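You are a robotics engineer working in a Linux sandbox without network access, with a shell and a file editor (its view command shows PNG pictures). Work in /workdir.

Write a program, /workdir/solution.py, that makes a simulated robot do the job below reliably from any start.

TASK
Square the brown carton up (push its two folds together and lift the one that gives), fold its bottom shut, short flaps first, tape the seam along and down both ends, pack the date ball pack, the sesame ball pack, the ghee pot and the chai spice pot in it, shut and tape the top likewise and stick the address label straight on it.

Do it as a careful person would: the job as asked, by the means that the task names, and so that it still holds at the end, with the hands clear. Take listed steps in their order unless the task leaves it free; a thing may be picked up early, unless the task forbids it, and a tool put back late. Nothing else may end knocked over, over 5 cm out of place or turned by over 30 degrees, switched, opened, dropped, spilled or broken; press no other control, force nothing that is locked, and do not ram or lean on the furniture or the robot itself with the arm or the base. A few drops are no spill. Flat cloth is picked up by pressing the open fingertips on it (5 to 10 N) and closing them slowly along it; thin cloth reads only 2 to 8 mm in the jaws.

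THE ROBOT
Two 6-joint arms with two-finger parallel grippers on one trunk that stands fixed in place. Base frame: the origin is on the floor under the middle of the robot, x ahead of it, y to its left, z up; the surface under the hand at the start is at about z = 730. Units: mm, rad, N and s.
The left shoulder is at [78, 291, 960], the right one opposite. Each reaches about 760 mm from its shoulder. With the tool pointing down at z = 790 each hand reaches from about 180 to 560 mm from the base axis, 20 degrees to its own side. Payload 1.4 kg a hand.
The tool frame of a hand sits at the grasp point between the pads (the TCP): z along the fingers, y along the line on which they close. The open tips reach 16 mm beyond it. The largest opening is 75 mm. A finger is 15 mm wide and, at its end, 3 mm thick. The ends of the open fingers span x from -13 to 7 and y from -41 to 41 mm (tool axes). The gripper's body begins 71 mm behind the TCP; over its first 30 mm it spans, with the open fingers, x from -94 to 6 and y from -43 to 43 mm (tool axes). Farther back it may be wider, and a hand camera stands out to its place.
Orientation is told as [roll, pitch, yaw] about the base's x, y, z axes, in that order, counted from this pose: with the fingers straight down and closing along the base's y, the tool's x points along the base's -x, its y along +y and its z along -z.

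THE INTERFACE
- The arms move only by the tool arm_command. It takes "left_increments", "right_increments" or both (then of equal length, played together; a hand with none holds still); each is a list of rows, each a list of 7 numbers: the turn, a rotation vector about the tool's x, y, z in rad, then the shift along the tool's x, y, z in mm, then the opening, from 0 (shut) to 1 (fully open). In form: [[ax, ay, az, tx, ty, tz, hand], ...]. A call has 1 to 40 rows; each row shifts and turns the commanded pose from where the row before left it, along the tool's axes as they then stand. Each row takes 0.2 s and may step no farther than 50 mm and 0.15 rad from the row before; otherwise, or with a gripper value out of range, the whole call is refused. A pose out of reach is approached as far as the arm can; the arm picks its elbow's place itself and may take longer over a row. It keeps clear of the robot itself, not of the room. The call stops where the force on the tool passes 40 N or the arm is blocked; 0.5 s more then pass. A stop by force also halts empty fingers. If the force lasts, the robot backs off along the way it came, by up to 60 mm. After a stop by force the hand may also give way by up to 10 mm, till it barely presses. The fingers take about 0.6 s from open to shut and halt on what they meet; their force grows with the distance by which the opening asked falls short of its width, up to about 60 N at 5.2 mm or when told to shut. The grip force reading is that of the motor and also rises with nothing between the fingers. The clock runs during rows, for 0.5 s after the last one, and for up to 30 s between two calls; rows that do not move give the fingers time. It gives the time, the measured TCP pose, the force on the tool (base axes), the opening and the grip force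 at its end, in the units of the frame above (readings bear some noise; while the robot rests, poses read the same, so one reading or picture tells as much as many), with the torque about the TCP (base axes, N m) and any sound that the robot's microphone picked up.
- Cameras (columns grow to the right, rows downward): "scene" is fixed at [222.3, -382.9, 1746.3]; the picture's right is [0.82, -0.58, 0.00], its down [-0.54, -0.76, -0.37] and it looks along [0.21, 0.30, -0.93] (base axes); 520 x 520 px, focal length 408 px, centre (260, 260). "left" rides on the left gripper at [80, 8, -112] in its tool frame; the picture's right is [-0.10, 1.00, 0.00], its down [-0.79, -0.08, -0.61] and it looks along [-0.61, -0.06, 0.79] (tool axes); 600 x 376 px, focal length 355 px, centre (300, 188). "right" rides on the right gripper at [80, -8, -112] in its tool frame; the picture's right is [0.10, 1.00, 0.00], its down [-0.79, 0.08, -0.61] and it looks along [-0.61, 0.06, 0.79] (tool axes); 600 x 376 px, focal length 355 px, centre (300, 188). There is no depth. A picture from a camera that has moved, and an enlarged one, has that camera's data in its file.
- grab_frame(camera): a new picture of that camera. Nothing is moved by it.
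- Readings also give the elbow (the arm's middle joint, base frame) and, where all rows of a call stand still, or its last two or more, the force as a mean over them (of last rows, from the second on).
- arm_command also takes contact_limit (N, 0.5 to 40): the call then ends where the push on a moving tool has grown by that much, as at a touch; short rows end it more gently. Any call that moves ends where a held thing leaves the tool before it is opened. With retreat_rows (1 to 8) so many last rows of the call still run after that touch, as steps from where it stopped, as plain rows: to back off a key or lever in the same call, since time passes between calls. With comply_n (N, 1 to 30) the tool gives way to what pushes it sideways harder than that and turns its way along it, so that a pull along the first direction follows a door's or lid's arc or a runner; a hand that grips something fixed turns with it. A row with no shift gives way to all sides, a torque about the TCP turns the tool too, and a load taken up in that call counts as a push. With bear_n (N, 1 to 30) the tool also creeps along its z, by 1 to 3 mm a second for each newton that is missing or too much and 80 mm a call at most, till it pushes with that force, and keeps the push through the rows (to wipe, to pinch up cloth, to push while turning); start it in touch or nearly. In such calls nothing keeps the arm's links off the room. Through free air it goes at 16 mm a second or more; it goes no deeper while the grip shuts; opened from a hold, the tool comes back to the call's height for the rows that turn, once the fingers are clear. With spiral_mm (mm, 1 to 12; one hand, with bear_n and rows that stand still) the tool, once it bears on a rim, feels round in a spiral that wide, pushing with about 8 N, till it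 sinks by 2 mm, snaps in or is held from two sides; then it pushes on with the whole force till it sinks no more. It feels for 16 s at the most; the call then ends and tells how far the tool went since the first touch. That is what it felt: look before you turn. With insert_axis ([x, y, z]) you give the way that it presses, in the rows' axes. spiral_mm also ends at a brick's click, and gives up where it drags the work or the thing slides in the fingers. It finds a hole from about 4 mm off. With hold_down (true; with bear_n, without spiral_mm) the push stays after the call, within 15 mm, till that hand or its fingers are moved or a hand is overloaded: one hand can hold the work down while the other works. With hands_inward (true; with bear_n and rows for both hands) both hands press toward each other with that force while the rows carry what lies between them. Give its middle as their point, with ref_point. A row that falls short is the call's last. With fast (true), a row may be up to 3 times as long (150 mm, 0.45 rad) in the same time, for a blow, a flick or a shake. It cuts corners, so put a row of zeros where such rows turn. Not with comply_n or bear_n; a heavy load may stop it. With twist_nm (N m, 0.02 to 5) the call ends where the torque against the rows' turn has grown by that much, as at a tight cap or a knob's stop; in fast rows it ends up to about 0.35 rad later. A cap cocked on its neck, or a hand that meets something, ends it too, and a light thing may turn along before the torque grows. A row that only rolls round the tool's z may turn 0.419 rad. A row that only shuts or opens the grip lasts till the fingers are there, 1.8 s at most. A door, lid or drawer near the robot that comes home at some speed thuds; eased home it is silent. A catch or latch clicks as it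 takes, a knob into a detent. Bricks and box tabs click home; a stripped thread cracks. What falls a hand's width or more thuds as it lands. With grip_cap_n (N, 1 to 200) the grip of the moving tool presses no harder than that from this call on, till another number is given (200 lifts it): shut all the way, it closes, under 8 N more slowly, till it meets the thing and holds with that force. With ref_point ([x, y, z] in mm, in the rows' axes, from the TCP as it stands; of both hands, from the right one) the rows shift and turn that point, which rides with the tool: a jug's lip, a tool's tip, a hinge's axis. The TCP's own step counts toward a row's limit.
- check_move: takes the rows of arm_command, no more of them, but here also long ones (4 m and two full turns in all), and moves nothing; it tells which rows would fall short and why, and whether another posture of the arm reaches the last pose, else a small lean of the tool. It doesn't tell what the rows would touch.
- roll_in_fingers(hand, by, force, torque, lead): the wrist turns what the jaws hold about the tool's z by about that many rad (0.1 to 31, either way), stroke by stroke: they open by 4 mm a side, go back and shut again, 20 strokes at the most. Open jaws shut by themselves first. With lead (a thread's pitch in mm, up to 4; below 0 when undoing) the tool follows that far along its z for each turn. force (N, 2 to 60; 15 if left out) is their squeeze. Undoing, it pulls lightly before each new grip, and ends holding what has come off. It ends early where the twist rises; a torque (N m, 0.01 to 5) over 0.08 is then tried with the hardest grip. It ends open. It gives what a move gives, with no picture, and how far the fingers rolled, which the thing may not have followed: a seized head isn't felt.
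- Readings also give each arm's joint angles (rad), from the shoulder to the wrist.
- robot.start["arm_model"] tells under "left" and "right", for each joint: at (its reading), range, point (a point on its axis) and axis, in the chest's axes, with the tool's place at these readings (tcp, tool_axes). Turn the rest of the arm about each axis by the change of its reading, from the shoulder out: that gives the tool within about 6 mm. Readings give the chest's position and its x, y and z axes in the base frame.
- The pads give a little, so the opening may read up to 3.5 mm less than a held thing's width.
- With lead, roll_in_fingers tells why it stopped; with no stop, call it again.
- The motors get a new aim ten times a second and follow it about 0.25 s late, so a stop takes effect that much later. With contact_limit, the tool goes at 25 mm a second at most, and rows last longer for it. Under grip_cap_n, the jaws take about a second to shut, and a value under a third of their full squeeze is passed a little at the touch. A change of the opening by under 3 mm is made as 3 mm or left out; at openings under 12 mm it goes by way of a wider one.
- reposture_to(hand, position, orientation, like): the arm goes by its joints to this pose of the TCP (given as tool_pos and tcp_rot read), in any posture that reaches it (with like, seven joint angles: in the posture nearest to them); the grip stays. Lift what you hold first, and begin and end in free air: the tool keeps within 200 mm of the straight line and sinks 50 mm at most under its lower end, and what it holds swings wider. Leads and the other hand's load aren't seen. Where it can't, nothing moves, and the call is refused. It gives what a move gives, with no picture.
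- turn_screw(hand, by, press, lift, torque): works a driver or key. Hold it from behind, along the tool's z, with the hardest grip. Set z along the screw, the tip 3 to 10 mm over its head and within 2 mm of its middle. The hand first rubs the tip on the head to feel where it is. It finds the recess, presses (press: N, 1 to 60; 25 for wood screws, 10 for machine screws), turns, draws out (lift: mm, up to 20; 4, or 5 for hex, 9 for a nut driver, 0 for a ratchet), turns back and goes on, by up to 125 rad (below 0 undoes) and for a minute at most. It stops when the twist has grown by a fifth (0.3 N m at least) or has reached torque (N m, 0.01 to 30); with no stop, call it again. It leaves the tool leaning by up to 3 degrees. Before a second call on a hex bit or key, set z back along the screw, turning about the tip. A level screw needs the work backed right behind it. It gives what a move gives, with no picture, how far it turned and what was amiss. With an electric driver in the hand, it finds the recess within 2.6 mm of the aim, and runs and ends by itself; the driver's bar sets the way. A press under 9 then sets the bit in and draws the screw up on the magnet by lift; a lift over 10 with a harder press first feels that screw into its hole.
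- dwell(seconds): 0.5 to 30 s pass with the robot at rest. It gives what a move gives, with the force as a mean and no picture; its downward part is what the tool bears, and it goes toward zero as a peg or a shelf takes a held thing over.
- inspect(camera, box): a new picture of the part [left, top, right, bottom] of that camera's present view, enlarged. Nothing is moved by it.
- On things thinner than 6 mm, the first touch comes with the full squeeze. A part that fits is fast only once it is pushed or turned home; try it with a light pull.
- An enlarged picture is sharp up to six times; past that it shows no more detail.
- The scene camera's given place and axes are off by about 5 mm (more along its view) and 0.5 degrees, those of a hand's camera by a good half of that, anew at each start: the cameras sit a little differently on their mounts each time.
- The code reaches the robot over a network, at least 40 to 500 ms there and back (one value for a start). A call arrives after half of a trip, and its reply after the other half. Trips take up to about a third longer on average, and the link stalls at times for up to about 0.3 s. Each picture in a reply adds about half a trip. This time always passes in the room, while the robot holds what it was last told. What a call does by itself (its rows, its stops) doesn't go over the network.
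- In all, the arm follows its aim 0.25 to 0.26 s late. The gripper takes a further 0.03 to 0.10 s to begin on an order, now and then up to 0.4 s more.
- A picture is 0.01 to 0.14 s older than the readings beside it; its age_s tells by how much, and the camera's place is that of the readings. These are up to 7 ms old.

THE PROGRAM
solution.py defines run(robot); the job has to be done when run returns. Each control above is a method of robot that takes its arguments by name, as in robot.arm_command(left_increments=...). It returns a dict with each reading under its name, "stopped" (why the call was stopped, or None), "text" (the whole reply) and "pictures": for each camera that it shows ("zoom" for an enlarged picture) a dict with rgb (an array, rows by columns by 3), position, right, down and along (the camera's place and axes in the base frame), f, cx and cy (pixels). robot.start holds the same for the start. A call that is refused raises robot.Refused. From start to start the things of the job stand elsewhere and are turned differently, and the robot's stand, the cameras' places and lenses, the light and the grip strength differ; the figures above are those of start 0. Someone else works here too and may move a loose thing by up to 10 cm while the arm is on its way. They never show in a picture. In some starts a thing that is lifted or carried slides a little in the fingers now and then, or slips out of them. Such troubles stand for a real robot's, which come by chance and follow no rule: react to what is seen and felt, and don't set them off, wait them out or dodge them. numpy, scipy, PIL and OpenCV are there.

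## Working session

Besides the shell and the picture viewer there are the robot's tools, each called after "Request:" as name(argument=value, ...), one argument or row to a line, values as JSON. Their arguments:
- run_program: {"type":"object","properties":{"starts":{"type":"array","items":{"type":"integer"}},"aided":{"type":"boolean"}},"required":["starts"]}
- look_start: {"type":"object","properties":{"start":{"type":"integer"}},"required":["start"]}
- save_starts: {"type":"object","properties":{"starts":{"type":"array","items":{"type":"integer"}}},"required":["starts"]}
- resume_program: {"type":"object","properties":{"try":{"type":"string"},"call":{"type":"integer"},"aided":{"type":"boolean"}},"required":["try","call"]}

Start 0 reads:
clock: 0.0
left_tool_pos: [287.3, 169.6, 988.9]
left_tcp_rot: [-0.003, 0.003, 0.0]
left_force: [1.0, -0.1, -0.5]
left_moment: [-0.03, -0.03, 0.01]
left_opening: 75.0
left_gripper_force: 0.1
left_joint angles: [0.445, 0.112, 0.0, 1.674, 1.358, 1.566, 0.445]
left_elbow: [105.2, 279.0, 1222.2]
right_tool_pos: [313.5, -114.3, 979.5]
right_tcp_rot: [0.009, 0.0, 0.002]
right_force: [0.8, -0.5, -0.5]
right_moment: [-0.01, 0.02, 0.0]
right_opening: 75.0
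right_gripper_force: 0.1
right_joint angles: [0.555, 0.297, 0.0, 1.485, 1.354, 1.564, 0.553]
right_elbow: [143.0, -249.1, 1212.0]
chest position: [0.1, 0.1, 960.0]
chest axes: [[1.0, 0.0, 0.0], [0.0, 1.0, 0.0], [0.0, 0.0, 1.0]]
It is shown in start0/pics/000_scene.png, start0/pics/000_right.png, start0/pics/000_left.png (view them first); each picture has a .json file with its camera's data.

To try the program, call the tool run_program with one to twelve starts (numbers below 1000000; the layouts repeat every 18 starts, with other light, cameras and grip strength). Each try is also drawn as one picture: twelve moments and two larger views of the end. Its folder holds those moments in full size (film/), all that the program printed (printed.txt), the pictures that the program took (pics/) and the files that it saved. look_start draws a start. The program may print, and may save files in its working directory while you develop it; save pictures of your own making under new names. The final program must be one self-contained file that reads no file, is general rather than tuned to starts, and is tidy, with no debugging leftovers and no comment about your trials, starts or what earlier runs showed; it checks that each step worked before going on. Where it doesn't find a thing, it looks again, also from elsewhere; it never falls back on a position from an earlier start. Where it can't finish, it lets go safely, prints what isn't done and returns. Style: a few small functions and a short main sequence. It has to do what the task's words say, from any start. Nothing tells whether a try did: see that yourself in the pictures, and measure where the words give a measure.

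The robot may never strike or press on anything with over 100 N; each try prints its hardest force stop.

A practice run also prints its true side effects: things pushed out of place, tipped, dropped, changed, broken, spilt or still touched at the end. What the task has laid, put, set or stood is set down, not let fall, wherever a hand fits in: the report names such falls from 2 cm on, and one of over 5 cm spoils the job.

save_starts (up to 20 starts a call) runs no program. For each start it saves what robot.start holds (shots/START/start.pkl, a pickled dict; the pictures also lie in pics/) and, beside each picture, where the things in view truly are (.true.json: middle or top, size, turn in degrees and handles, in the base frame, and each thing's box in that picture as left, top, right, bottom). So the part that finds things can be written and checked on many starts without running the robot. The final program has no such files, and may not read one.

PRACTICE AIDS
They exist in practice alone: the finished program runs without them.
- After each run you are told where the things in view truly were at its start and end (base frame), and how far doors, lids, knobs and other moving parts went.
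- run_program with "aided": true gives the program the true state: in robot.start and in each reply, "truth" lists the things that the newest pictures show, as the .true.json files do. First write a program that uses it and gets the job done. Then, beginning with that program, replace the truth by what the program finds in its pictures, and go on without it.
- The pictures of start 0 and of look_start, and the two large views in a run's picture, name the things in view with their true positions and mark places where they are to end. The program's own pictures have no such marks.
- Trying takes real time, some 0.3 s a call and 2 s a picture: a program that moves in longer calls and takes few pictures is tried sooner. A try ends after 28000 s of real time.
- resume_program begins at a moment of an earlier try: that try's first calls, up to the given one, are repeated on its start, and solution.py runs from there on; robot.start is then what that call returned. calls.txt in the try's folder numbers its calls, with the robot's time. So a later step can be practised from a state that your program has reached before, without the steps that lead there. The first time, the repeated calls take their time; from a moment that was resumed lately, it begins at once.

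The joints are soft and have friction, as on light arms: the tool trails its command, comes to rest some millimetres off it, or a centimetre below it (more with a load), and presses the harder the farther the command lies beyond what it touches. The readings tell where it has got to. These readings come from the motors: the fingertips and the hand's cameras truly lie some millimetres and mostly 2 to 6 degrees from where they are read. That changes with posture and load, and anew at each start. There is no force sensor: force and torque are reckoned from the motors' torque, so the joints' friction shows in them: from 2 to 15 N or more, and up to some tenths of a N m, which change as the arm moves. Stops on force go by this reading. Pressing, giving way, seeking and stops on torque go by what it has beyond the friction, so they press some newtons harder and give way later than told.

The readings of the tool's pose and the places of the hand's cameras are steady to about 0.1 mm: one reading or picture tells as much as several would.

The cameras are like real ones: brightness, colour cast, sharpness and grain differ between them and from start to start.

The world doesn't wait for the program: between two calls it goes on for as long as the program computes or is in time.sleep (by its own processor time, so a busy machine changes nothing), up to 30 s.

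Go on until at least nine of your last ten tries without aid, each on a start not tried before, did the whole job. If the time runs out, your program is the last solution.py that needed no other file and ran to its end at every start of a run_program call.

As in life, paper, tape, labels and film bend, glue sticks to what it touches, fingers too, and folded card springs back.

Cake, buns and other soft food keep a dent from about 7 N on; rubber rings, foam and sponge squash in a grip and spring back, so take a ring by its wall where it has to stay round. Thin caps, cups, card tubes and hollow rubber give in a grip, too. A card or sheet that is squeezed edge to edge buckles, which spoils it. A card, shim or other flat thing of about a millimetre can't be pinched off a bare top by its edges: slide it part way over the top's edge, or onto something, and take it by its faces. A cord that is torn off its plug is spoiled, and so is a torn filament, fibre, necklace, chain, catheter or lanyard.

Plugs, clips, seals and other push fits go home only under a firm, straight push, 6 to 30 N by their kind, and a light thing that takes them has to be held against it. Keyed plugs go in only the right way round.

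```bash
cd /workdir; ls -laR . | head -100; nproc; free -g; python3 -V
```

```text
.:
total 16
drwxr-xr-x  4 agent agent 4096 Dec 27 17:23 .
drwxr-xr-x 22 root  root  4096 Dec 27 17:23 ..
drwxr-xr-x  2 agent agent 4096 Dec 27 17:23 pics
drwxr-xr-x  3 agent agent 4096 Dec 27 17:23 start0

./pics:
total 8
drwxr-xr-x 2 agent agent 4096 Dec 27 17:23 .
drwxr-xr-x 4 agent agent 4096 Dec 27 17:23 ..

./start0:
total 12
drwxr-xr-x 3 agent agent 4096 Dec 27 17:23 .
drwxr-xr-x 4 agent agent 4096 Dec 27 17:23 ..
drwxr-xr-x 2 agent agent 4096 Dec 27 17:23 pics

./start0/pics:
total 1108
drwxr-xr-x 2 agent agent   4096 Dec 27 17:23 .
drwxr-xr-x 3 agent agent   4096 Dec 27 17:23 ..
-rw-r--r-- 1 agent agent    197 Jan  1  1970 000_left.json
-rw-r--r-- 1 agent agent 313870 Jan  1  1970 000_left.png
-rw-r--r-- 1 agent agent    196 Jan  1  1970 000_right.json
-rw-r--r-- 1 agent agent 333155 Jan  1  1970 000_right.png
-rw-r--r-- 1 agent agent    197 Jan  1  1970 000_scene.json
-rw-r--r-- 1 agent agent 460639 Jan  1  1970 000_scene.png
2
               total        used        free      shared  buff/cache   available
Mem:               3           0           3           0           0           3
Swap:              0           0           0
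Python 3.13.15
```

View /workdir/start0/pics/000_scene.png

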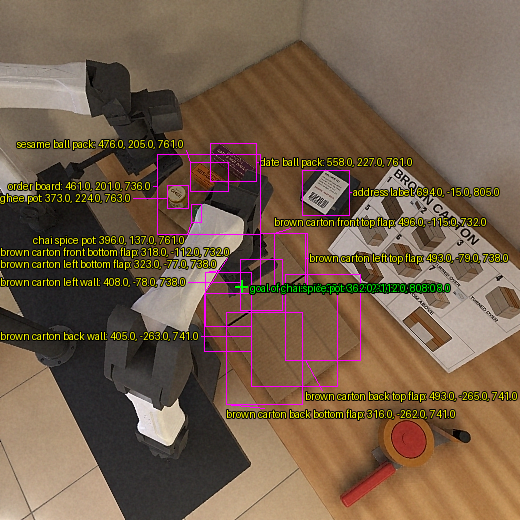

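View /workdir/start0/pics/000_right.png

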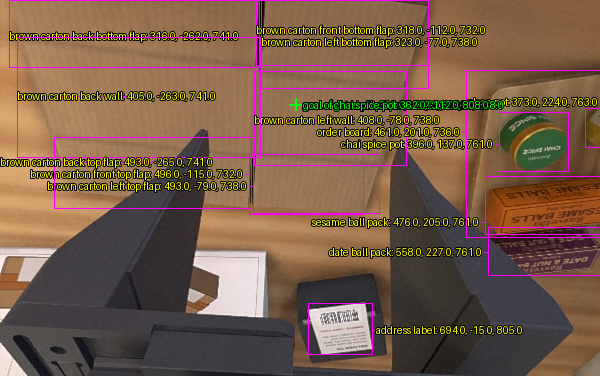

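View /workdir/start0/pics/000_left.png

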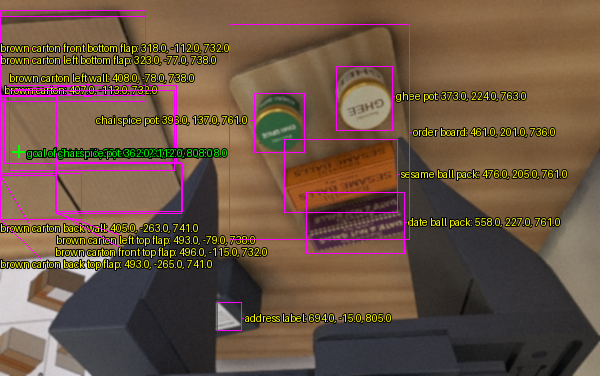

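Request:
save_starts(
  starts=[0,1,2,3,4,5,6,7,8,9,10,11,12,13,14,15,16,17],
)

```text
shots/0: start.pkl, pics/000_scene.true.json, pics/000_right.true.json, pics/000_left.true.json
shots/1: start.pkl, pics/000_scene.true.json, pics/000_right.true.json, pics/000_left.true.json
shots/2: start.pkl, pics/000_scene.true.json, pics/000_right.true.json, pics/000_left.true.json
shots/3: start.pkl, pics/000_scene.true.json, pics/000_right.true.json, pics/000_left.true.json
shots/4: start.pkl, pics/000_scene.true.json, pics/000_right.true.json, pics/000_left.true.json
shots/5: start.pkl, pics/000_scene.true.json, pics/000_right.true.json, pics/000_left.true.json
shots/6: start.pkl, pics/000_scene.true.json, pics/000_right.true.json, pics/000_left.true.json
shots/7: start.pkl, pics/000_scene.true.json, pics/000_right.true.json, pics/000_left.true.json
shots/8: start.pkl, pics/000_scene.true.json, pics/000_right.true.json, pics/000_left.true.json
shots/9: start.pkl, pics/000_scene.true.json, pics/000_right.true.json, pics/000_left.true.json
shots/10: start.pkl, pics/000_scene.true.json, pics/000_right.true.json, pics/000_left.true.json
shots/11: start.pkl, pics/000_scene.true.json, pics/000_right.true.json, pics/000_left.true.json
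shots/12: start.pkl, pics/000_scene.true.json, pics/000_right.true.json, pics/000_left.true.json
shots/13: start.pkl, pics/000_scene.true.json, pics/000_right.true.json, pics/000_left.true.json
shots/14: start.pkl, pics/000_scene.true.json, pics/000_right.true.json, pics/000_left.true.json
shots/15: start.pkl, pics/000_scene.true.json, pics/000_right.true.json, pics/000_left.true.json
shots/16: start.pkl, pics/000_scene.true.json, pics/000_right.true.json, pics/000_left.true.json
shots/17: start.pkl, pics/000_scene.true.json, pics/000_right.true.json, pics/000_left.true.json
```

```bash
cd /workdir; cat start0/pics/*.json; ls shots shots/0 shots/0/pics; cat shots/0/pics/000_scene.true.json; pip list 2>/dev/null
```

```text
{"position": [208.1, 177.3, 1101.9], "right": [0.0952, 0.9954, -0.0053], "down": [0.7905, -0.0723, 0.6083], "along": [0.6051, -0.0621, -0.7937], "f": 354.6, "cx": 300.0, "cy": 188.0, "age_s": 0.02}{"position": [232.8, -122.6, 1091.7], "right": [-0.1008, 0.9949, 0.0073], "down": [0.7871, 0.0752, 0.6122], "along": [0.6085, 0.0674, -0.7907], "f": 354.6, "cx": 300.0, "cy": 188.0, "age_s": 0.02}{"position": [222.3, -382.9, 1746.3], "right": [0.8169, -0.5768, 0.0], "down": [-0.5365, -0.7598, -0.3674], "along": [0.2119, 0.3001, -0.9301], "f": 408.4, "cx": 260.0, "cy": 260.0, "age_s": 0.123}shots:
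0
1
10
11
12
13
14
15
16
17
2
3
4
5
6
7
8
9

shots/0:
pics
start.pkl

shots/0/pics:
000_left.json
000_left.png
000_left.true.json
000_right.json
000_right.png
000_right.true.json
000_scene.json
000_scene.png
000_scene.true.json
{"time_s": 0.0, "things": [{"name": "brown carton", "centre": [407.0, -113.0, 732.0], "size": [220.0, 101.0, 4.0], "yaw": -91.0, "tilt": 0, "foot_top_z": [730.0, 733.0]}, {"name": "date ball pack", "centre": [558.0, 227.0, 761.0], "size": [135.0, 42.0, 38.0], "yaw": -75.0, "tilt": 0, "foot_top_z": [742.0, 780.0], "box": [210, 143, 256, 181]}, {"name": "brown carton inside", "top": [362.0, -112.0, 808.0], "size": [208.0, 138.0], "yaw": -91.0}, {"name": "sesame ball pack", "centre": [476.0, 205.0, 761.0], "size": [135.0, 42.0, 38.0], "yaw": -75.0, "tilt": 0, "foot_top_z": [742.0, 780.0], "box": [190, 162, 228, 191]}, {"name": "ghee pot", "centre": [373.0, 224.0, 763.0], "size": [50.0, 50.0, 42.0], "yaw": -75.0, "tilt": 0, "foot_top_z": [742.0, 784.0], "box": [167, 185, 188, 208]}, {"name": "chai spice pot", "centre": [396.0, 137.0, 761.0], "size": [50.0, 50.0, 38.0], "yaw": -75.0, "tilt": 0, "foot_top_z": [742.0, 780.0], "box": [191, 204, 201, 222]}, {"name": "address label", "centre": [694.0, -15.0, 805.0], "size": [76.0, 114.0, 0.0], "yaw": -72.0, "tilt": 0, "foot_top_z": [804.0, 806.0], "box": [302, 170, 349, 215]}, {"name": "brown carton left bottom flap", "centre": [323.0, -77.0, 738.0], "handles": [[293.0, -100.0, 739.0]], "moves": "turns", "axis": [-0.02, -1.0, 0.03], "pivot": [361.0, -77.0, 738.0], "now": 0.0, "shut_open": [90.0, 0.0], "box": [205, 272, 251, 326]}, {"name": "brown carton front bottom flap", "centre": [318.0, -112.0, 732.0], "handles": [[289.0, -76.0, 732.0]], "moves": "turns", "axis": [0.02, 1.0, 0.0], "pivot": [356.0, -112.0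, 732.0], "now": 0.0, "shut_open": [90.0, 0.0], "box": [204, 293, 251, 351]}, {"name": "brown carton left wall", "centre": [408.0, -78.0, 738.0], "moves": "turns", "axis": [-1.0, 0.02, 0.0], "pivot": [406.0, -153.0, 739.0], "now": 2.0, "shut_open": [90.0, 0.0], "box": [240, 259, 282, 310]}, {"name": "brown carton back bottom flap", "centre": [316.0, -262.0, 741.0], "handles": [[285.0, -297.0, 741.0]], "moves": "turns", "axis": [-0.02, -1.0, 0.0], "pivot": [354.0, -262.0, 741.0], "now": 0.0, "shut_open": [90.0, 0.0], "box": [226, 312, 302, 404]}, {"name": "brown carton back wall", "centre": [405.0, -263.0, 741.0], "moves": "turns", "axis": [-1.0, 0.02, 0.0], "pivot": [403.0, -373.0, 739.0], "now": 178.0, "shut_open": [90.0, 0.0], "box": [251, 289, 337, 386]}, {"name": "brown carton left top flap", "centre": [493.0, -79.0, 738.0], "handles": [[522.0, -80.0, 738.0]], "moves": "turns", "axis": [0.02, 1.0, -0.03], "pivot": [454.0, -79.0, 738.0], "now": 0.0, "shut_open": [90.0, 0.0], "box": [260, 233, 305, 289]}, {"name": "brown carton front top flap", "centre": [496.0, -115.0, 732.0], "handles": [[526.0, -115.0, 732.0]], "moves": "turns", "axis": [-0.02, -1.0, 0.0], "pivot": [458.0, -114.0, 732.0], "now": 0.0, "shut_open": [90.0, 0.0], "box": [274, 233, 307, 289]}, {"name": "order board", "centre": [461.0, 201.0, 736.0], "size": [170.0, 270.0, 12.0], "yaw": -75.0, "tilt": 0, "foot_top_z": [730.0, 742.0], "box": [157, 154, 260, 234]}, {"name": "brown carton back top flap", "centre": [493.0, -265.0, 741.0], "handles": [[523.0, -265.0, 741.0]], "moves": "turns", "axis": [0.02, 1.0, 0.0], "pivot": [455.0, -264.0, 741.0], "now": 0.0, "shut_open": [90.0, 0.0], "box": [285, 274, 360, 360]}]}
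```

```bash
cd /workdir; python3 - <<'E'
import pickle,json
s=pickle.load(open('shots/0/start.pkl','rb'))
for k,v in s.items():
    if k=='pictures':
        for c,p in v.items(): print(c,{a:(b if a!='rgb' else b.shape) for a,b in p.items()})
    else: print(k,':',v)
for i in range(18):
    T={}
    for c in ['scene','left','right']:
        for t in json.load(open(f'shots/{i}/pics/000_{c}.true.json'))['things']: T[t['name']]=t
    s=pickle.load(open(f'shots/{i}/start.pkl','rb'))
    print(i, 'cam',s['pictures']['scene']['position'], s['chest position'], s['left_tool_pos'], s['right_tool_pos'])
    for n,t in T.items():
        if 'flap' in n or 'wall' in n: continue
        print('    ',n,t.get('centre',t.get('top')),t.get('size'),t.get('yaw'))
E
```

```text
stopped : None
text : clock: 0.0
left_tool_pos: [287.3, 169.6, 988.9]
left_tcp_rot: [-0.003, 0.003, 0.0]
left_force: [1.0, -0.1, -0.5]
left_moment: [-0.03, -0.03, 0.01]
left_opening: 75.0
left_gripper_force: 0.1
left_joint angles: [0.445, 0.112, 0.0, 1.674, 1.358, 1.566, 0.445]
left_elbow: [105.2, 279.0, 1222.2]
right_tool_pos: [313.5, -114.3, 979.5]
right_tcp_rot: [0.009, 0.0, 0.002]
right_force: [0.8, -0.5, -0.5]
right_moment: [-0.01, 0.02, 0.0]
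right_opening: 75.0
right_gripper_force: 0.1
right_joint angles: [0.555, 0.297, 0.0, 1.485, 1.354, 1.564, 0.553]
right_elbow: [143.0, -249.1, 1212.0]
chest position: [0.1, 0.1, 960.0]
chest axes: [[1.0, 0.0, 0.0], [0.0, 1.0, 0.0], [0.0, 0.0, 1.0]]
clock : 0.0
left_tool_pos : [287.3, 169.6, 988.9]
left_tcp_rot : [-0.003, 0.003, 0.0]
left_force : [1.0, -0.1, -0.5]
left_moment : [-0.03, -0.03, 0.01]
left_opening : 75.0
left_gripper_force : 0.1
left_joint angles : [0.445, 0.112, 0.0, 1.674, 1.358, 1.566, 0.445]
left_elbow : [105.2, 279.0, 1222.2]
right_tool_pos : [313.5, -114.3, 979.5]
right_tcp_rot : [0.009, 0.0, 0.002]
right_force : [0.8, -0.5, -0.5]
right_moment : [-0.01, 0.02, 0.0]
right_opening : 75.0
right_gripper_force : 0.1
right_joint angles : [0.555, 0.297, 0.0, 1.485, 1.354, 1.564, 0.553]
right_elbow : [143.0, -249.1, 1212.0]
chest position : [0.1, 0.1, 960.0]
chest axes : [[1.0, 0.0, 0.0], [0.0, 1.0, 0.0], [0.0, 0.0, 1.0]]
scene {'position': array([ 222.3, -382.9, 1746.3]), 'right': array([ 0.8169, -0.5768,  0.    ]), 'down': array([-0.5365, -0.7598, -0.3674]), 'along': array([ 0.2119,  0.3001, -0.9301]), 'f': 408.4, 'cx': 260.0, 'cy': 260.0, 'age_s': 0.123, 'rgb': (520, 520, 3)}
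right {'position': array([ 232.8, -122.6, 1091.7]), 'right': array([-0.1008,  0.9949,  0.0073]), 'down': array([0.7871, 0.0752, 0.6122]), 'along': array([ 0.6085,  0.0674, -0.7907]), 'f': 354.6, 'cx': 300.0, 'cy': 188.0, 'age_s': 0.02, 'rgb': (376, 600, 3)}
left {'position': array([ 208.1,  177.3, 1101.9]), 'right': array([ 0.0952,  0.9954, -0.0053]), 'down': array([ 0.7905, -0.0723,  0.6083]), 'along': array([ 0.6051, -0.0621, -0.7937]), 'f': 354.6, 'cx': 300.0, 'cy': 188.0, 'age_s': 0.02, 'rgb': (376, 600, 3)}
arm_model : {'left': {'at': [0.44506, 0.11135, 0.0, 1.67377, 1.35856, 1.56573, 0.44576], 'range': [[-2.58309, 3.01942], [-1.53589, 2.05949], [0.0, 0.0], [0.03491, 3.05433], [-1.53589, 1.53589], [0.03491, 3.10669], [-2.05949, 2.05949]], 'point': [[60.0, 300.0, -40.9], [78.0, 291.4, 0.0], [78.0, 291.4, 0.0], [104.5, 278.7, 262.4], [332.1, 170.2, 268.9], [367.6, 153.3, 194.8], [331.8, 170.1, 159.6]], 'axis': [[0.0, 0.0, -1.0], [0.4305, 0.9026, 0.0], [0.0, 0.0, 0.0], [0.4305, 0.9026, 0.0], [0.4305, 0.9026, 0.0], [0.9026, -0.4305, -0.0019], [0.0039, 0.0037, 1.0]], 'slides': [False, False, False, False, False, False, False], 'tcp': [287.3, 169.6, 28.8], 'tool_axes': [[-1.0, -0.0008, 0.0039], [-0.0008, 1.0, -0.0037], [-0.0039, -0.0037, -1.0]]}, 'right': {'at': [0.55484, 0.29723, 0.0, 1.48475, 1.35472, 1.56364, 0.55344], 'range': [[-2.58309, 3.01942], [-1.53589, 2.05949], [0.0, 0.0], [0.03491, 3.05433], [-1.53589, 1.53589], [0.03491, 3.10669], [-2.05949, 2.05949]], 'point': [[60.0, -300.0, -40.9], [77.0, -289.4, 0.0], [77.0, -289.4, 0.0], [142.7, -248.7, 252.4], [357.0, -115.9, 259.7], [390.9, -94.9, 185.9], [357.3, -115.4, 150.4]], 'axis': [[0.0, 0.0, 1.0], [-0.5268, 0.85, 0.0], [0.0, 0.0, 0.0], [-0.5268, 0.85, 0.0], [-0.5268, 0.85, 0.0], [-0.85, -0.5268, -0.0049], [0.0004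, 0.0086, -1.0]], 'slides': [False, False, False, False, False, False, False], 'tcp': [313.4, -114.3, 19.4], 'tool_axes': [[-1.0, -0.0014, -0.0004], [-0.0014, 1.0, 0.0086], [0.0004, 0.0086, -1.0]]}}
0 cam [ 222.3 -382.9 1746.3] [0.1, 0.1, 960.0] [287.3, 169.6, 988.9] [313.5, -114.3, 979.5]
     brown carton [407.0, -113.0, 732.0] [220.0, 101.0, 4.0] -91.0
     date ball pack [558.0, 227.0, 761.0] [135.0, 42.0, 38.0] -75.0
     brown carton inside [362.0, -112.0, 808.0] [208.0, 138.0] -91.0
     sesame ball pack [476.0, 205.0, 761.0] [135.0, 42.0, 38.0] -75.0
     ghee pot [373.0, 224.0, 763.0] [50.0, 50.0, 42.0] -75.0
     chai spice pot [396.0, 137.0, 761.0] [50.0, 50.0, 38.0] -75.0
     address label [694.0, -15.0, 805.0] [76.0, 114.0, 0.0] -72.0
     order board [461.0, 201.0, 736.0] [170.0, 270.0, 12.0] -75.0
1 cam [  29.2 -773.4 1486. ] [0.2, -0.1, 960.1] [316.0, 113.5, 989.8] [319.8, -231.0, 946.5]
     brown carton [327.0, -235.0, 732.0] [220.0, 101.0, 4.0] -92.0
     date ball pack [380.0, 35.0, 761.0] [135.0, 42.0, 38.0] -148.0
     brown carton inside [282.0, -233.0, 808.0] [208.0, 138.0] -92.0
     sesame ball pack [335.0, 106.0, 761.0] [135.0, 42.0, 38.0] -148.0
     ghee pot [322.0, 211.0, 763.0] [50.0, 50.0, 42.0] -148.0
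     chai spice pot [246.0, 163.0, 761.0] [50.0, 50.0, 38.0] -148.0
     address label [587.0, -53.0, 805.0] [76.0, 114.0, 0.0] -93.0
     order board [327.0, 119.0, 736.0] [170.0, 270.0, 12.0] -148.0
2 cam [ 187.9 -324.5 1806.7] [-0.1, -0.1, 960.0] [344.3, 192.4, 946.4] [258.9, -85.3, 1015.3]
     brown carton [380.0, -145.0, 732.0] [220.0, 101.0, 4.0] -90.0
     date ball pack [314.0, 105.0, 761.0] [135.0, 42.0, 38.0] 176.0
     brown carton inside [335.0, -145.0, 808.0] [208.0, 138.0] -90.0
     sesame ball pack [319.0, 190.0, 761.0] [135.0, 42.0, 38.0] 176.0
     ghee pot [370.0, 282.0, 763.0] [50.0, 50.0, 42.0] 176.0
     chai spice pot [280.0, 288.0, 761.0] [50.0, 50.0, 38.0] 176.0
     address label [594.0, -20.0, 805.0] [76.0, 114.0, 0.0] -90.0
     order board [320.0, 205.0, 736.0] [170.0, 270.0, 12.0] 176.0
     label feeder [620.0, -20.0, 767.0] [120.0, 118.0, 75.0] -90.0
3 cam [ -44.4 -366.8 2132.3] [-0.1, 0.0, 960.1] [326.9, 64.5, 947.6] [381.5, -207.1, 945.9]
     brown carton [362.0, -220.0, 732.0] [220.0, 101.0, 4.0] -112.0
     date ball pack [320.0, 30.0, 761.0] [135.0, 42.0, 38.0] -167.0
     sesame ball pack [301.0, 113.0, 761.0] [135.0, 42.0, 38.0] -167.0
     ghee pot [324.0, 216.0, 763.0] [50.0, 50.0, 42.0] -167.0
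     chai spice pot [236.0, 196.0, 761.0] [50.0, 50.0, 38.0] -167.0
     address label [545.0, -45.0, 805.0] [76.0, 114.0, 0.0] -102.0
     order board [297.0, 128.0, 736.0] [170.0, 270.0, 12.0] -167.0
     label feeder [570.0, -51.0, 767.0] [120.0, 118.0, 75.0] -102.0
4 cam [  99.7  187.6 1833. ] [-0.0, 0.0, 959.9] [258.6, 466.6, 978.3] [312.6, -120.6, 997.8]
     brown carton [423.0, -140.0, 732.0] [220.0, 101.0, 4.0] -67.0
     date ball pack [316.0, 216.0, 761.0] [135.0, 42.0, 38.0] 68.0
     brown carton inside [383.0, -157.0, 808.0] [208.0, 138.0] -67.0
     sesame ball pack [395.0, 184.0, 761.0] [135.0, 42.0, 38.0] 68.0
     ghee pot [466.0, 106.0, 763.0] [50.0, 50.0, 42.0] 68.0
     chai spice pot [500.0, 190.0, 761.0] [50.0, 50.0, 38.0] 68.0
     address label [636.0, -29.0, 805.0] [76.0, 114.0, 0.0] -90.0
     order board [409.0, 178.0, 736.0] [170.0, 270.0, 12.0] 68.0
5 cam [-226.6 -753.1 2293.9] [-0.2, 0.1, 960.1] [258.0, 468.8, 945.5] [365.7, -149.3, 946.2]
     brown carton [472.0, -167.0, 732.0] [220.0, 101.0, 4.0] -95.0
     date ball pack [667.0, 157.0, 761.0] [135.0, 42.0, 38.0] -115.0
     brown carton inside [427.0, -162.0, 808.0] [208.0, 138.0] -95.0
     sesame ball pack [590.0, 194.0, 761.0] [135.0, 42.0, 38.0] -115.0
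     ghee pot [523.0, 275.0, 763.0] [50.0, 50.0, 42.0] -115.0
     chai spice pot [485.0, 193.0, 761.0] [50.0, 50.0, 38.0] -115.0
     address label [744.0, -23.0, 805.0] [76.0, 114.0, 0.0] -88.0
     carton leaflet [755.0, -334.0, 863.0] [420.0, 193.0, 265.0] -89.0
6 cam [ 138.5 -729.9 1500.3] [-0.1, 0.0, 959.9] [270.1, 450.3, 945.7] [355.7, -171.2, 946.3]
     date ball pack [455.0, 229.0, 761.0] [135.0, 42.0, 38.0] -12.0
     brown carton inside [306.0, -179.0, 808.0] [208.0, 138.0] -81.0
     sesame ball pack [437.0, 146.0, 761.0] [135.0, 42.0, 38.0] -12.0
     ghee pot [373.0, 62.0, 763.0] [50.0, 50.0, 42.0] -12.0
     chai spice pot [462.0, 43.0, 761.0] [50.0, 50.0, 38.0] -12.0
     address label [635.0, -10.0, 805.0] [76.0, 114.0, 0.0] -70.0
7 cam [  122.8 -1031.5  1673.9] [0.1, -0.1, 960.0] [293.7, 159.5, 1018.5] [310.7, -112.6, 947.8]
     brown carton [392.0, -111.0, 732.0] [220.0, 101.0, 4.0] -111.0
     date ball pack [320.0, 127.0, 761.0] [135.0, 42.0, 38.0] 161.0
     brown carton inside [350.0, -95.0, 808.0] [208.0, 138.0] -111.0
     sesame ball pack [347.0, 208.0, 761.0] [135.0, 42.0, 38.0] 161.0
     ghee pot [421.0, 283.0, 763.0] [50.0, 50.0, 42.0] 161.0
     chai spice pot [335.0, 312.0, 761.0] [50.0, 50.0, 38.0] 161.0
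     address label [632.0, 49.0, 805.0] [76.0, 114.0, 0.0] -104.0
8 cam [  48.4  -14.3 1779.6] [-0.0, -0.1, 960.0] [385.2, 212.9, 945.8] [320.0, -99.5, 970.5]
     brown carton [397.0, -88.0, 732.0] [220.0, 101.0, 4.0] -104.0
     date ball pack [422.0, 142.0, 761.0] [135.0, 42.0, 38.0] -153.0
     brown carton inside [354.0, -77.0, 808.0] [208.0, 138.0] -104.0
     sesame ball pack [383.0, 217.0, 761.0] [135.0, 42.0, 38.0] -153.0
     ghee pot [380.0, 322.0, 763.0] [50.0, 50.0, 42.0] -153.0
     chai spice pot [300.0, 281.0, 761.0] [50.0, 50.0, 38.0] -153.0
     address label [612.0, 22.0, 805.0] [76.0, 114.0, 0.0] -66.0
     order board [376.0, 231.0, 736.0] [170.0, 270.0, 12.0] -153.0
9 cam [ -201.8 -1377.1  1768.5] [0.0, 0.1, 959.9] [278.1, 436.5, 997.3] [303.4, -140.8, 990.6]
     brown carton [411.0, -243.0, 732.0] [220.0, 101.0, 4.0] -75.0
     date ball pack [329.0, 112.0, 761.0] [135.0, 42.0, 38.0] 102.0
     brown carton inside [368.0, -255.0, 808.0] [208.0, 138.0] -75.0
     sesame ball pack [412.0, 130.0, 761.0] [135.0, 42.0, 38.0] 102.0
     ghee pot [515.0, 107.0, 763.0] [50.0, 50.0, 42.0] 102.0
     chai spice pot [495.0, 195.0, 761.0] [50.0, 50.0, 38.0] 102.0
     address label [679.0, -27.0, 805.0] [76.0, 114.0, 0.0] -90.0
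     order board [427.0, 134.0, 736.0] [170.0, 270.0, 12.0] 102.0
10 cam [ 111.6  115.3 1824.5] [0.0, -0.0, 960.0] [233.1, 493.0, 987.9] [357.6, -481.3, 945.1]
     date ball pack [609.0, 225.0, 761.0] [135.0, 42.0, 38.0] -105.0
     brown carton inside [385.0, -95.0, 808.0] [208.0, 138.0] -90.0
     sesame ball pack [527.0, 247.0, 761.0] [135.0, 42.0, 38.0] -105.0
     ghee pot [447.0, 316.0, 763.0] [50.0, 50.0, 42.0] -105.0
     chai spice pot [424.0, 229.0, 761.0] [50.0, 50.0, 38.0] -105.0
     address label [644.0, 30.0, 805.0] [76.0, 114.0, 0.0] -90.0
     red tape gun [440.0, -505.0, 759.0] [307.0, 125.0, 58.0] 0.0
     order board [513.0, 251.0, 736.0] [170.0, 270.0, 12.0] -105.0
11 cam [ 154.1   23.8 1753.1] [0.1, 0.0, 960.0] [307.6, 132.2, 988.1] [351.7, -178.9, 946.2]
     brown carton [407.0, -137.0, 732.0] [220.0, 101.0, 4.0] -106.0
     date ball pack [251.0, 169.0, 761.0] [135.0, 42.0, 38.0] 71.0
     brown carton inside [364.0, -124.0, 808.0] [208.0, 138.0] -106.0
     sesame ball pack [331.0, 141.0, 761.0] [135.0, 42.0, 38.0] 71.0
     ghee pot [406.0, 67.0, 763.0] [50.0, 50.0, 42.0] 71.0
     chai spice pot [435.0, 152.0, 761.0] [50.0, 50.0, 38.0] 71.0
     address label [587.0, -12.0, 805.0] [76.0, 114.0, 0.0] -69.0
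     order board [345.0, 136.0, 736.0] [170.0, 270.0, 12.0] 71.0
12 cam [ 207.7  183.7 1815.2] [-0.0, -0.0, 960.1] [249.9, 475.7, 945.1] [319.7, -95.4, 971.9]
     date ball pack [545.0, 310.0, 761.0] [135.0, 42.0, 38.0] -17.0
     brown carton inside [459.0, -127.0, 808.0] [208.0, 138.0] -97.0
     sesame ball pack [520.0, 229.0, 761.0] [135.0, 42.0, 38.0] -17.0
     ghee pot [448.0, 152.0, 763.0] [50.0, 50.0, 42.0] -17.0
     chai spice pot [534.0, 125.0, 761.0] [50.0, 50.0, 38.0] -17.0
     address label [716.0, 37.0, 805.0] [76.0, 114.0, 0.0] -78.0
     order board [515.0, 214.0, 736.0] [170.0, 270.0, 12.0] -17.0
13 cam [   32.7 -1264.8  2050.2] [-0.1, -0.1, 960.0] [263.3, 458.7, 997.7] [300.0, -146.8, 967.2]
     brown carton [442.0, -160.0, 732.0] [220.0, 101.0, 4.0] -64.0
     date ball pack [489.0, 282.0, 761.0] [135.0, 42.0, 38.0] -15.0
     brown carton inside [402.0, -180.0, 808.0] [208.0, 138.0] -64.0
     sesame ball pack [467.0, 200.0, 761.0] [135.0, 42.0, 38.0] -15.0
     ghee pot [399.0, 119.0, 763.0] [50.0, 50.0, 42.0] -15.0
     chai spice pot [486.0, 96.0, 761.0] [50.0, 50.0, 38.0] -15.0
     address label [648.0, -33.0, 805.0] [76.0, 114.0, 0.0] -97.0
     order board [464.0, 185.0, 736.0] [170.0, 270.0, 12.0] -15.0
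14 cam [ 269.3  -88.4 1824.7] [0.1, -0.1, 960.1] [380.9, 250.5, 946.3] [266.2, -64.7, 998.1]
     brown carton [504.0, -93.0, 732.0] [220.0, 101.0, 4.0] -77.0
     date ball pack [522.0, 321.0, 761.0] [135.0, 42.0, 38.0] -16.0
     brown carton inside [461.0, -103.0, 808.0] [208.0, 138.0] -77.0
     sesame ball pack [499.0, 239.0, 761.0] [135.0, 42.0, 38.0] -16.0
     ghee pot [429.0, 161.0, 763.0] [50.0, 50.0, 42.0] -16.0
     chai spice pot [516.0, 136.0, 761.0] [50.0, 50.0, 38.0] -16.0
     address label [694.0, 30.0, 805.0] [76.0, 114.0, 0.0] -79.0
     order board [495.0, 225.0, 736.0] [170.0, 270.0, 12.0] -16.0
     label feeder [720.0, 35.0, 767.0] [120.0, 118.0, 75.0] -79.0
15 cam [ 261.5  -38.3 1849.4] [0.0, -0.0, 960.0] [246.1, 480.3, 973.6] [311.7, -124.4, 1001.9]
     date ball pack [400.0, 287.0, 761.0] [135.0, 42.0, 38.0] 41.0
     brown carton inside [440.0, -116.0, 808.0] [208.0, 138.0] -89.0
     sesame ball pack [455.0, 223.0, 761.0] [135.0, 42.0, 38.0] 41.0
     ghee pot [483.0, 121.0, 763.0] [50.0, 50.0, 42.0] 41.0
     chai spice pot [551.0, 180.0, 761.0] [50.0, 50.0, 38.0] 41.0
     address label [718.0, 19.0, 805.0] [76.0, 114.0, 0.0] -75.0
     order board [465.0, 211.0, 736.0] [170.0, 270.0, 12.0] 41.0
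16 cam [ 127.1 -346.5 1768.2] [-0.1, 0.0, 959.9] [272.6, 29.8, 946.8] [303.3, -248.4, 1014.7]
     brown carton [393.0, -279.0, 732.0] [220.0, 101.0, 4.0] -104.0
     date ball pack [405.0, 150.0, 761.0] [135.0, 42.0, 38.0] 22.0
     brown carton inside [350.0, -268.0, 808.0] [208.0, 138.0] -104.0
     sesame ball pack [437.0, 71.0, 761.0] [135.0, 42.0, 38.0] 22.0
     ghee pot [432.0, -34.0, 763.0] [50.0, 50.0, 42.0] 22.0
     chai spice pot [515.0, 1.0, 761.0] [50.0, 50.0, 38.0] 22.0
     address label [634.0, -97.0, 805.0] [76.0, 114.0, 0.0] -101.0
     order board [443.0, 57.0, 736.0] [170.0, 270.0, 12.0] 22.0
17 cam [  67.4 -662.8 1531.4] [0.0, -0.0, 959.8] [320.8, 99.2, 946.5] [291.1, -164.3, 1014.8]
     brown carton [480.0, -203.0, 732.0] [220.0, 101.0, 4.0] -85.0
     date ball pack [356.0, 173.0, 761.0] [135.0, 42.0, 38.0] 39.0
     brown carton inside [436.0, -207.0, 808.0] [208.0, 138.0] -85.0
     sesame ball pack [410.0, 107.0, 761.0] [135.0, 42.0, 38.0] 39.0
     ghee pot [434.0, 5.0, 763.0] [50.0, 50.0, 42.0] 39.0
     chai spice pot [504.0, 62.0, 761.0] [50.0, 50.0, 38.0] 39.0
     address label [663.0, -50.0, 805.0] [76.0, 114.0, 0.0] -102.0
     order board [419.0, 96.0, 736.0] [170.0, 270.0, 12.0] 39.0
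```

```bash
cd /workdir; mkdir -p v; python3 - <<'E'
from PIL import Image
for k in range(2):
    W=Image.new('RGB',(520*3,520*3))
    for j in range(9):
        i=k*9+j
        W.paste(Image.open(f'shots/{i}/pics/000_scene.png').convert('RGB'),((j%3)*520,(j//3)*520))
    W.save(f'v/scenes{k}.png')
E
```

```text
(no output)
```

View /workdir/v/scenes0.png

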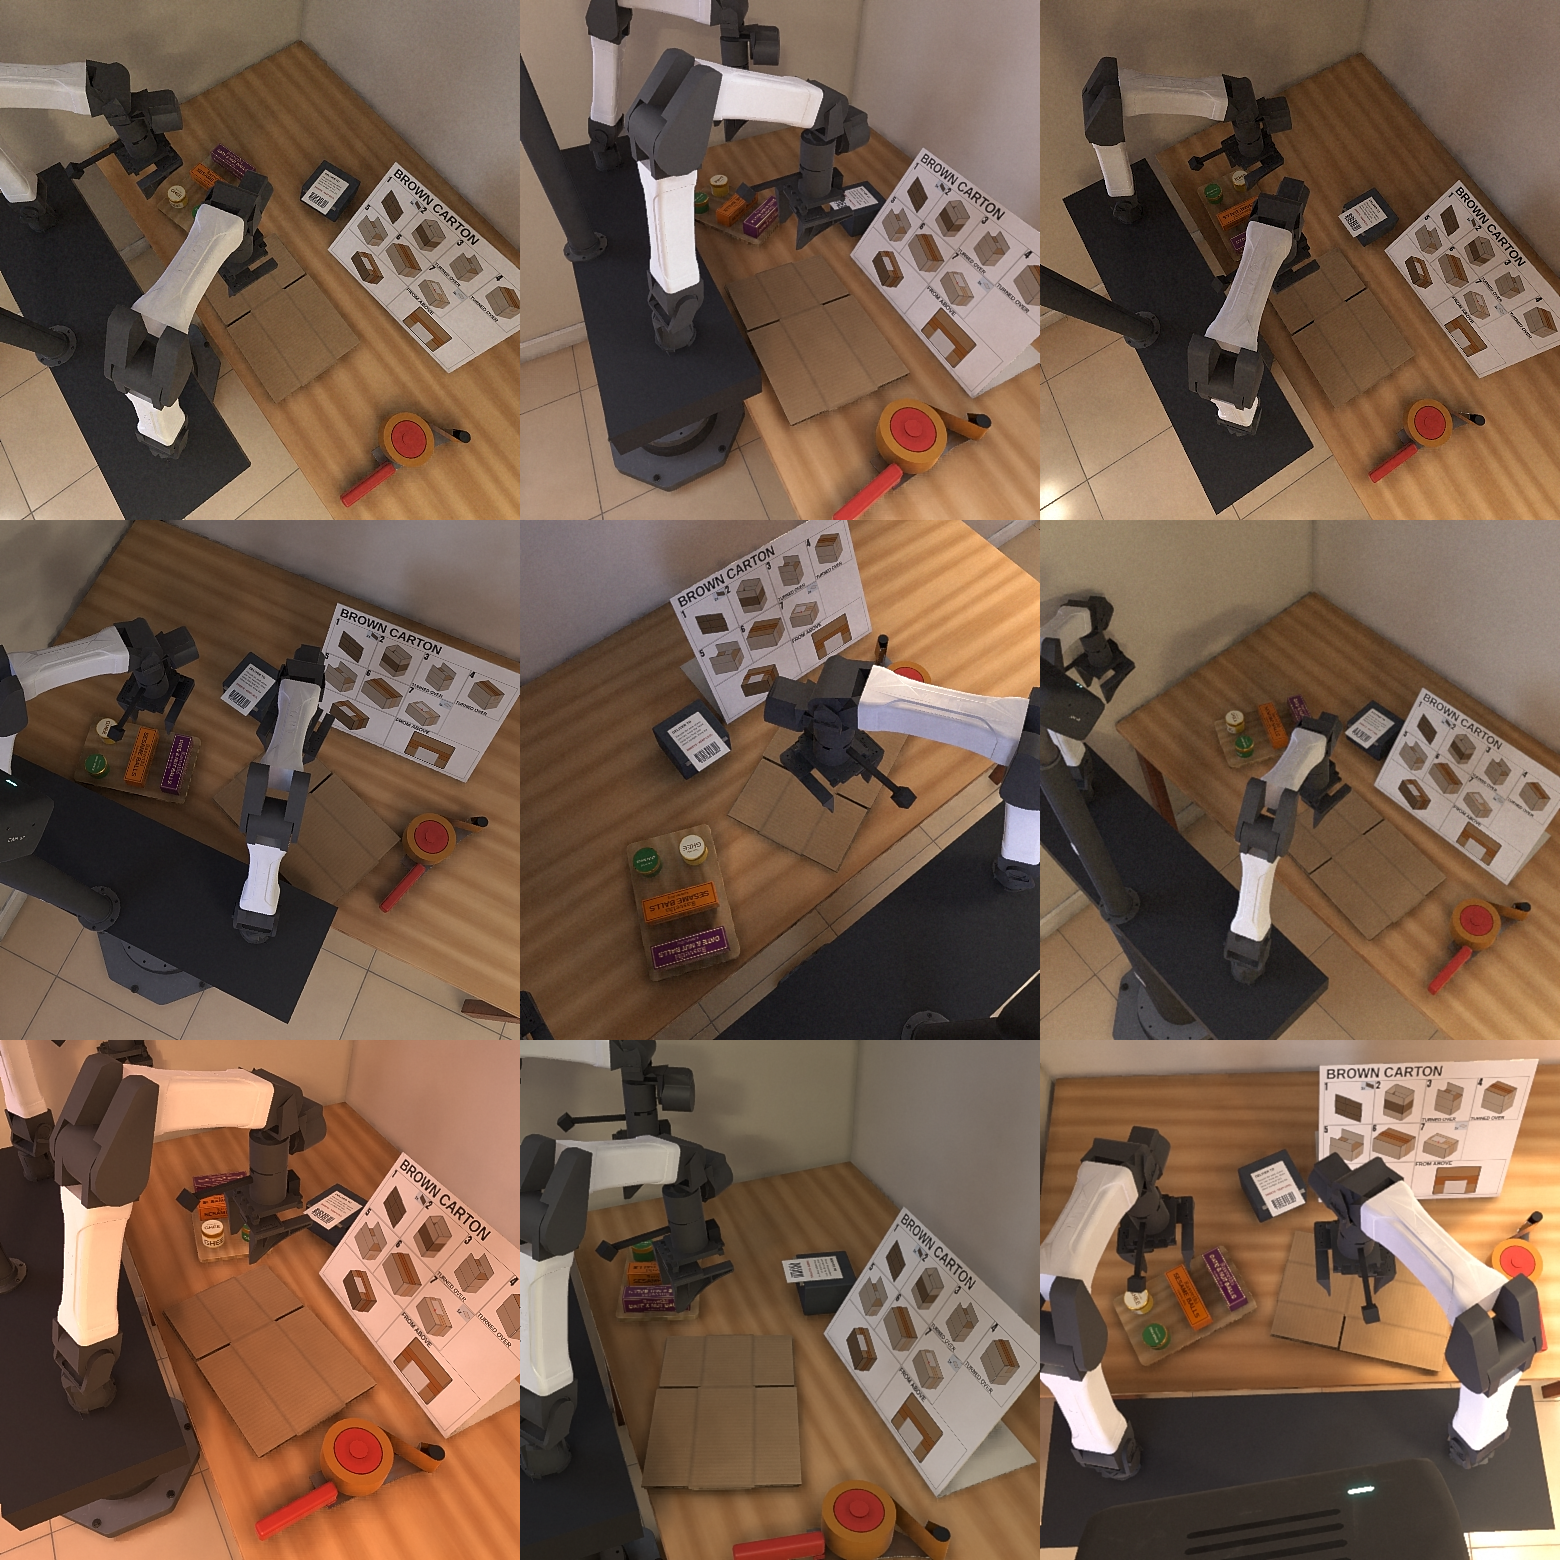

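```bash
cd /workdir; cat > solution.py <<'E'
import numpy as np, pickle
from PIL import Image
def run(robot):
    print(robot.start.get('truth'))
    print([m for m in dir(robot) if not m.startswith('__')])
    def z(n,box,cam='scene'):
        r=robot.inspect(camera=cam,box=box)
        p=r['pictures']['zoom']
        print(n,{k:(v if k!='rgb' else v.shape) for k,v in p.items()})
        Image.fromarray(p['rgb']).save(n+'.png')
        return r
    r=z('leaf',[275,10,505,170])
    print(r['text'])
    z('leaf1',[280,35,390,115])
    z('leaf2',[380,35,500,115])
    z('leaf3',[280,90,390,160])
    z('leaf4',[380,90,500,165])
    z('feeder',[190,100,280,190])
E
```

```text
(no output)
```

Request:
run_program(
  starts=[8],
  aided=true,
)

```text
start 8: the program ran to its end; ended at 2 s after 6 calls; force stops 0; side effects: none; picture: runs/002_start8/film.png
truly, at the start (base frame, mm): brown carton middle [397.0, -88.0, 732.0], turned -104.0 degrees; date ball pack middle [422.0, 142.0, 761.0], turned -153.0 degrees; brown carton inside top [354.0, -77.0, 808.0], turned -104.0 degrees; sesame ball pack middle [383.0, 217.0, 761.0], turned -153.0 degrees; ghee pot middle [380.0, 322.0, 763.0], turned -153.0 degrees; chai spice pot middle [300.0, 281.0, 761.0], turned -153.0 degrees; address label middle [612.0, 22.0, 805.0], turned -66.0 degrees; order board middle [376.0, 231.0, 736.0], turned -153.0 degrees; brown carton front bottom flap middle [311.0, -66.0, 732.0], turned to 0.0 degrees (shut 90.0, open 0.0); brown carton left bottom flap middle [323.0, -33.0, 738.0], turned to 0.0 degrees (shut 90.0, open 0.0); brown carton left wall middle [405.0, -54.0, 738.0], turned to 2.0 degrees (shut 90.0, open 0.0); brown carton back bottom flap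 middle [273.0, -211.0, 741.0], turned to 0.0 degrees (shut 90.0, open 0.0); brown carton back wall middle [360.0, -233.0, 741.0], turned to 178.0 degrees (shut 90.0, open 0.0); brown carton left top flap middle [488.0, -75.0, 738.0], turned to 0.0 degrees (shut 90.0, open 0.0); brown carton front top flap middle [483.0, -110.0, 732.0], turned to 0.0 degrees (shut 90.0, open 0.0); brown carton back top flap middle [446.0, -255.0, 741.0], turned to 0.0 degrees (shut 90.0, open 0.0)
truly, at the end (base frame, mm): brown carton middle [397.0, -88.0, 732.0], turned -104.0 degrees; date ball pack middle [422.0, 142.0, 761.0], turned -153.0 degrees; brown carton inside top [354.0, -77.0, 808.0], turned -104.0 degrees; sesame ball pack middle [383.0, 217.0, 761.0], turned -153.0 degrees; ghee pot middle [380.0, 322.0, 763.0], turned -153.0 degrees; chai spice pot middle [300.0, 281.0, 761.0], turned -153.0 degrees; address label middle [612.0, 22.0, 805.0], turned -66.0 degrees; order board middle [376.0, 231.0, 736.0], turned -153.0 degrees; brown carton front bottom flap middle [311.0, -66.0, 732.0], turned to 0.0 degrees (shut 90.0, open 0.0); brown carton left bottom flap middle [323.0, -33.0, 738.0], turned to 0.0 degrees (shut 90.0, open 0.0); brown carton left wall middle [405.0, -54.0, 738.0], turned to 2.0 degrees (shut 90.0, open 0.0); brown carton back bottom flap middle [273.0, -211.0, 741.0], turned to 0.0 degrees (shut 90.0, open 0.0); brown carton back wall middle [360.0, -233.0, 741.0], turned to 178.0 degrees (shut 90.0, open 0.0); brown carton left top flap middle [488.0, -75.0, 738.0], turned to 0.0 degrees (shut 90.0, open 0.0); brown carton front top flap middle [483.0, -110.0, 732.0], turned to 0.0 degrees (shut 90.0, open 0.0); brown carton back top flap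 middle [446.0, -255.0, 741.0], turned to 0.0 degrees (shut 90.0, open 0.0)
truly, parts that move: brown carton front bottom flap turns from 90 (shut) to 0 (open) degrees: 0 at the start, 0 to 0 on the way, 0 at the end; brown carton left bottom flap turns from 90 (shut) to 0 (open) degrees: 0 at the start, 0 to 0 on the way, 0 at the end; brown carton left wall turns from 90 (shut) to 0 (open) degrees: 2 at the start, 2 to 2 on the way, 2 at the end; brown carton back bottom flap turns from 90 (shut) to 0 (open) degrees: 0 at the start, 0 to 0 on the way, 0 at the end; brown carton back wall turns from 90 (shut) to 0 (open) degrees: 178 at the start, 178 to 178 on the way, 178 at the end; brown carton left top flap turns from 90 (shut) to 0 (open) degrees: 0 at the start, 0 to 0 on the way, 0 at the end; brown carton front top flap turns from 90 (shut) to 0 (open) degrees: 0 at the start, 0 to 0 on the way, 0 at the end; brown carton back top flap turns from 90 (shut) to 0 (open) degrees: 0 at the start, 0 to 0 on the way, 0 at the end
entre': [360.0, -233.0, 741.0], 'moves': 'turns', 'axis': [-0.97, 0.25, 0.0], 'pivot': [332.0, -340.0, 739.0], 'now': 178.0, 'shut_open': [90.0, 0.0]}, {'name': 'brown carton left top flap', 'centre': [488.0, -75.0, 738.0], 'handles': [[517.0, -82.0, 738.0]], 'moves': 'turns', 'axis': [0.25, 0.97, -0.03], 'pivot': [451.0, -65.0, 738.0], 'now': 0.0, 'shut_open': [90.0, 0.0]}, {'name': 'brown carton front top flap', 'centre': [483.0, -110.0, 732.0], 'handles': [[512.0, -117.0, 732.0]], 'moves': 'turns', 'axis': [-0.25, -0.97, 0.0], 'pivot': [446.0, -100.0, 732.0], 'now': 0.0, 'shut_open': [90.0, 0.0]}, {'name': 'brown carton back top flap', 'centre': [446.0, -255.0, 741.0], 'handles': [[474.0, -262.0, 741.0]], 'moves': 'turns', 'axis': [0.25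, 0.97, 0.0], 'pivot': [409.0, -246.0, 741.0], 'now': 0.0, 'shut_open': [90.0, 0.0]}]
['Refused', '_answer', '_n', 'start']
leaf {'position': array([  48.4,  -14.3, 1779.6]), 'right': array([-0.0313, -0.9995,  0.    ]), 'down': array([-0.9553,  0.0299, -0.2941]), 'along': array([ 0.2939, -0.0092, -0.9558]), 'f': 1143.1, 'cx': -33.9, 'cy': 587.8, 'age_s': 0.045, 'rgb': (520, 520, 3)}
2.26 times; it has an f, cx and cy of its own
leaf1 {'position': array([  48.4,  -14.3, 1779.6]), 'right': array([-0.0313, -0.9995,  0.    ]), 'down': array([-0.9553,  0.0299, -0.2941]), 'along': array([ 0.2939, -0.0092, -0.9558]), 'f': 2390.1, 'cx': -94.5, 'cy': 1134.5, 'age_s': 0.015, 'rgb': (520, 520, 3)}
leaf2 {'position': array([  48.4,  -14.3, 1779.6]), 'right': array([-0.0313, -0.9995,  0.    ]), 'down': array([-0.9553,  0.0299, -0.2941]), 'along': array([ 0.2939, -0.0092, -0.9558]), 'f': 2190.9, 'cx': -520.0, 'cy': 1061.7, 'age_s': 0.019, 'rgb': (520, 520, 3)}
leaf3 {'position': array([  48.4,  -14.3, 1779.6]), 'right': array([-0.0313, -0.9995,  0.    ]), 'down': array([-0.9553,  0.0299, -0.2941]), 'along': array([ 0.2939, -0.0092, -0.9558]), 'f': 2390.1, 'cx': -94.5, 'cy': 898.2, 'age_s': 0.033, 'rgb': (520, 520, 3)}
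leaf4 {'position': array([  48.4,  -14.3, 1779.6]), 'right': array([-0.0313, -0.9995,  0.    ]), 'down': array([-0.9553,  0.0299, -0.2941]), 'along': array([ 0.2939, -0.0092, -0.9558]), 'f': 2190.9, 'cx': -520.0, 'cy': 834.2, 'age_s': 0.02, 'rgb': (520, 520, 3)}
feeder {'position': array([  48.4,  -14.3, 1779.6]), 'right': array([-0.0313, -0.9995,  0.    ]), 'down': array([-0.9553,  0.0299, -0.2941]), 'along': array([ 0.2939, -0.0092, -0.9558]), 'f': 2921.2, 'cx': 404.4, 'cy': 924.4, 'age_s': 0.033, 'rgb': (520, 520, 3)}
```

```bash
cd /workdir; ls -R runs | head -60; python3 - <<'E'
from PIL import Image
import glob
d='runs/002_start8/'
fs=[glob.glob(d+'**/'+n+'.png',recursive=True)[0] for n in ['leaf','leaf1','leaf2','leaf3','leaf4','feeder']]
W=Image.new('RGB',(520*3,520*2))
for j,f in enumerate(fs): W.paste(Image.open(f),((j%3)*520,(j//3)*520))
W.save('v/a.png')
E
```

```text
runs:
002_start8

runs/002_start8:
calls.txt
feeder.png
film
film.png
leaf.png
leaf1.png
leaf2.png
leaf3.png
leaf4.png
pics
printed.txt
solution.py

runs/002_start8/film:
00_0s.png
01_0s.png
02_0s.png
03_0s.png
04_0s.png
05_0s.png
06_2s.png
07_2s.png
08_2s.png
09_2s.png
10_2s.png
11_2s.png

runs/002_start8/pics:
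000_left.json
000_left.png
000_right.json
000_right.png
000_scene.json
000_scene.png
001_zoom.json
001_zoom.png
002_zoom.json
002_zoom.png
003_zoom.json
003_zoom.png
004_zoom.json
004_zoom.png
005_zoom.json
005_zoom.png
006_zoom.json
006_zoom.png
```

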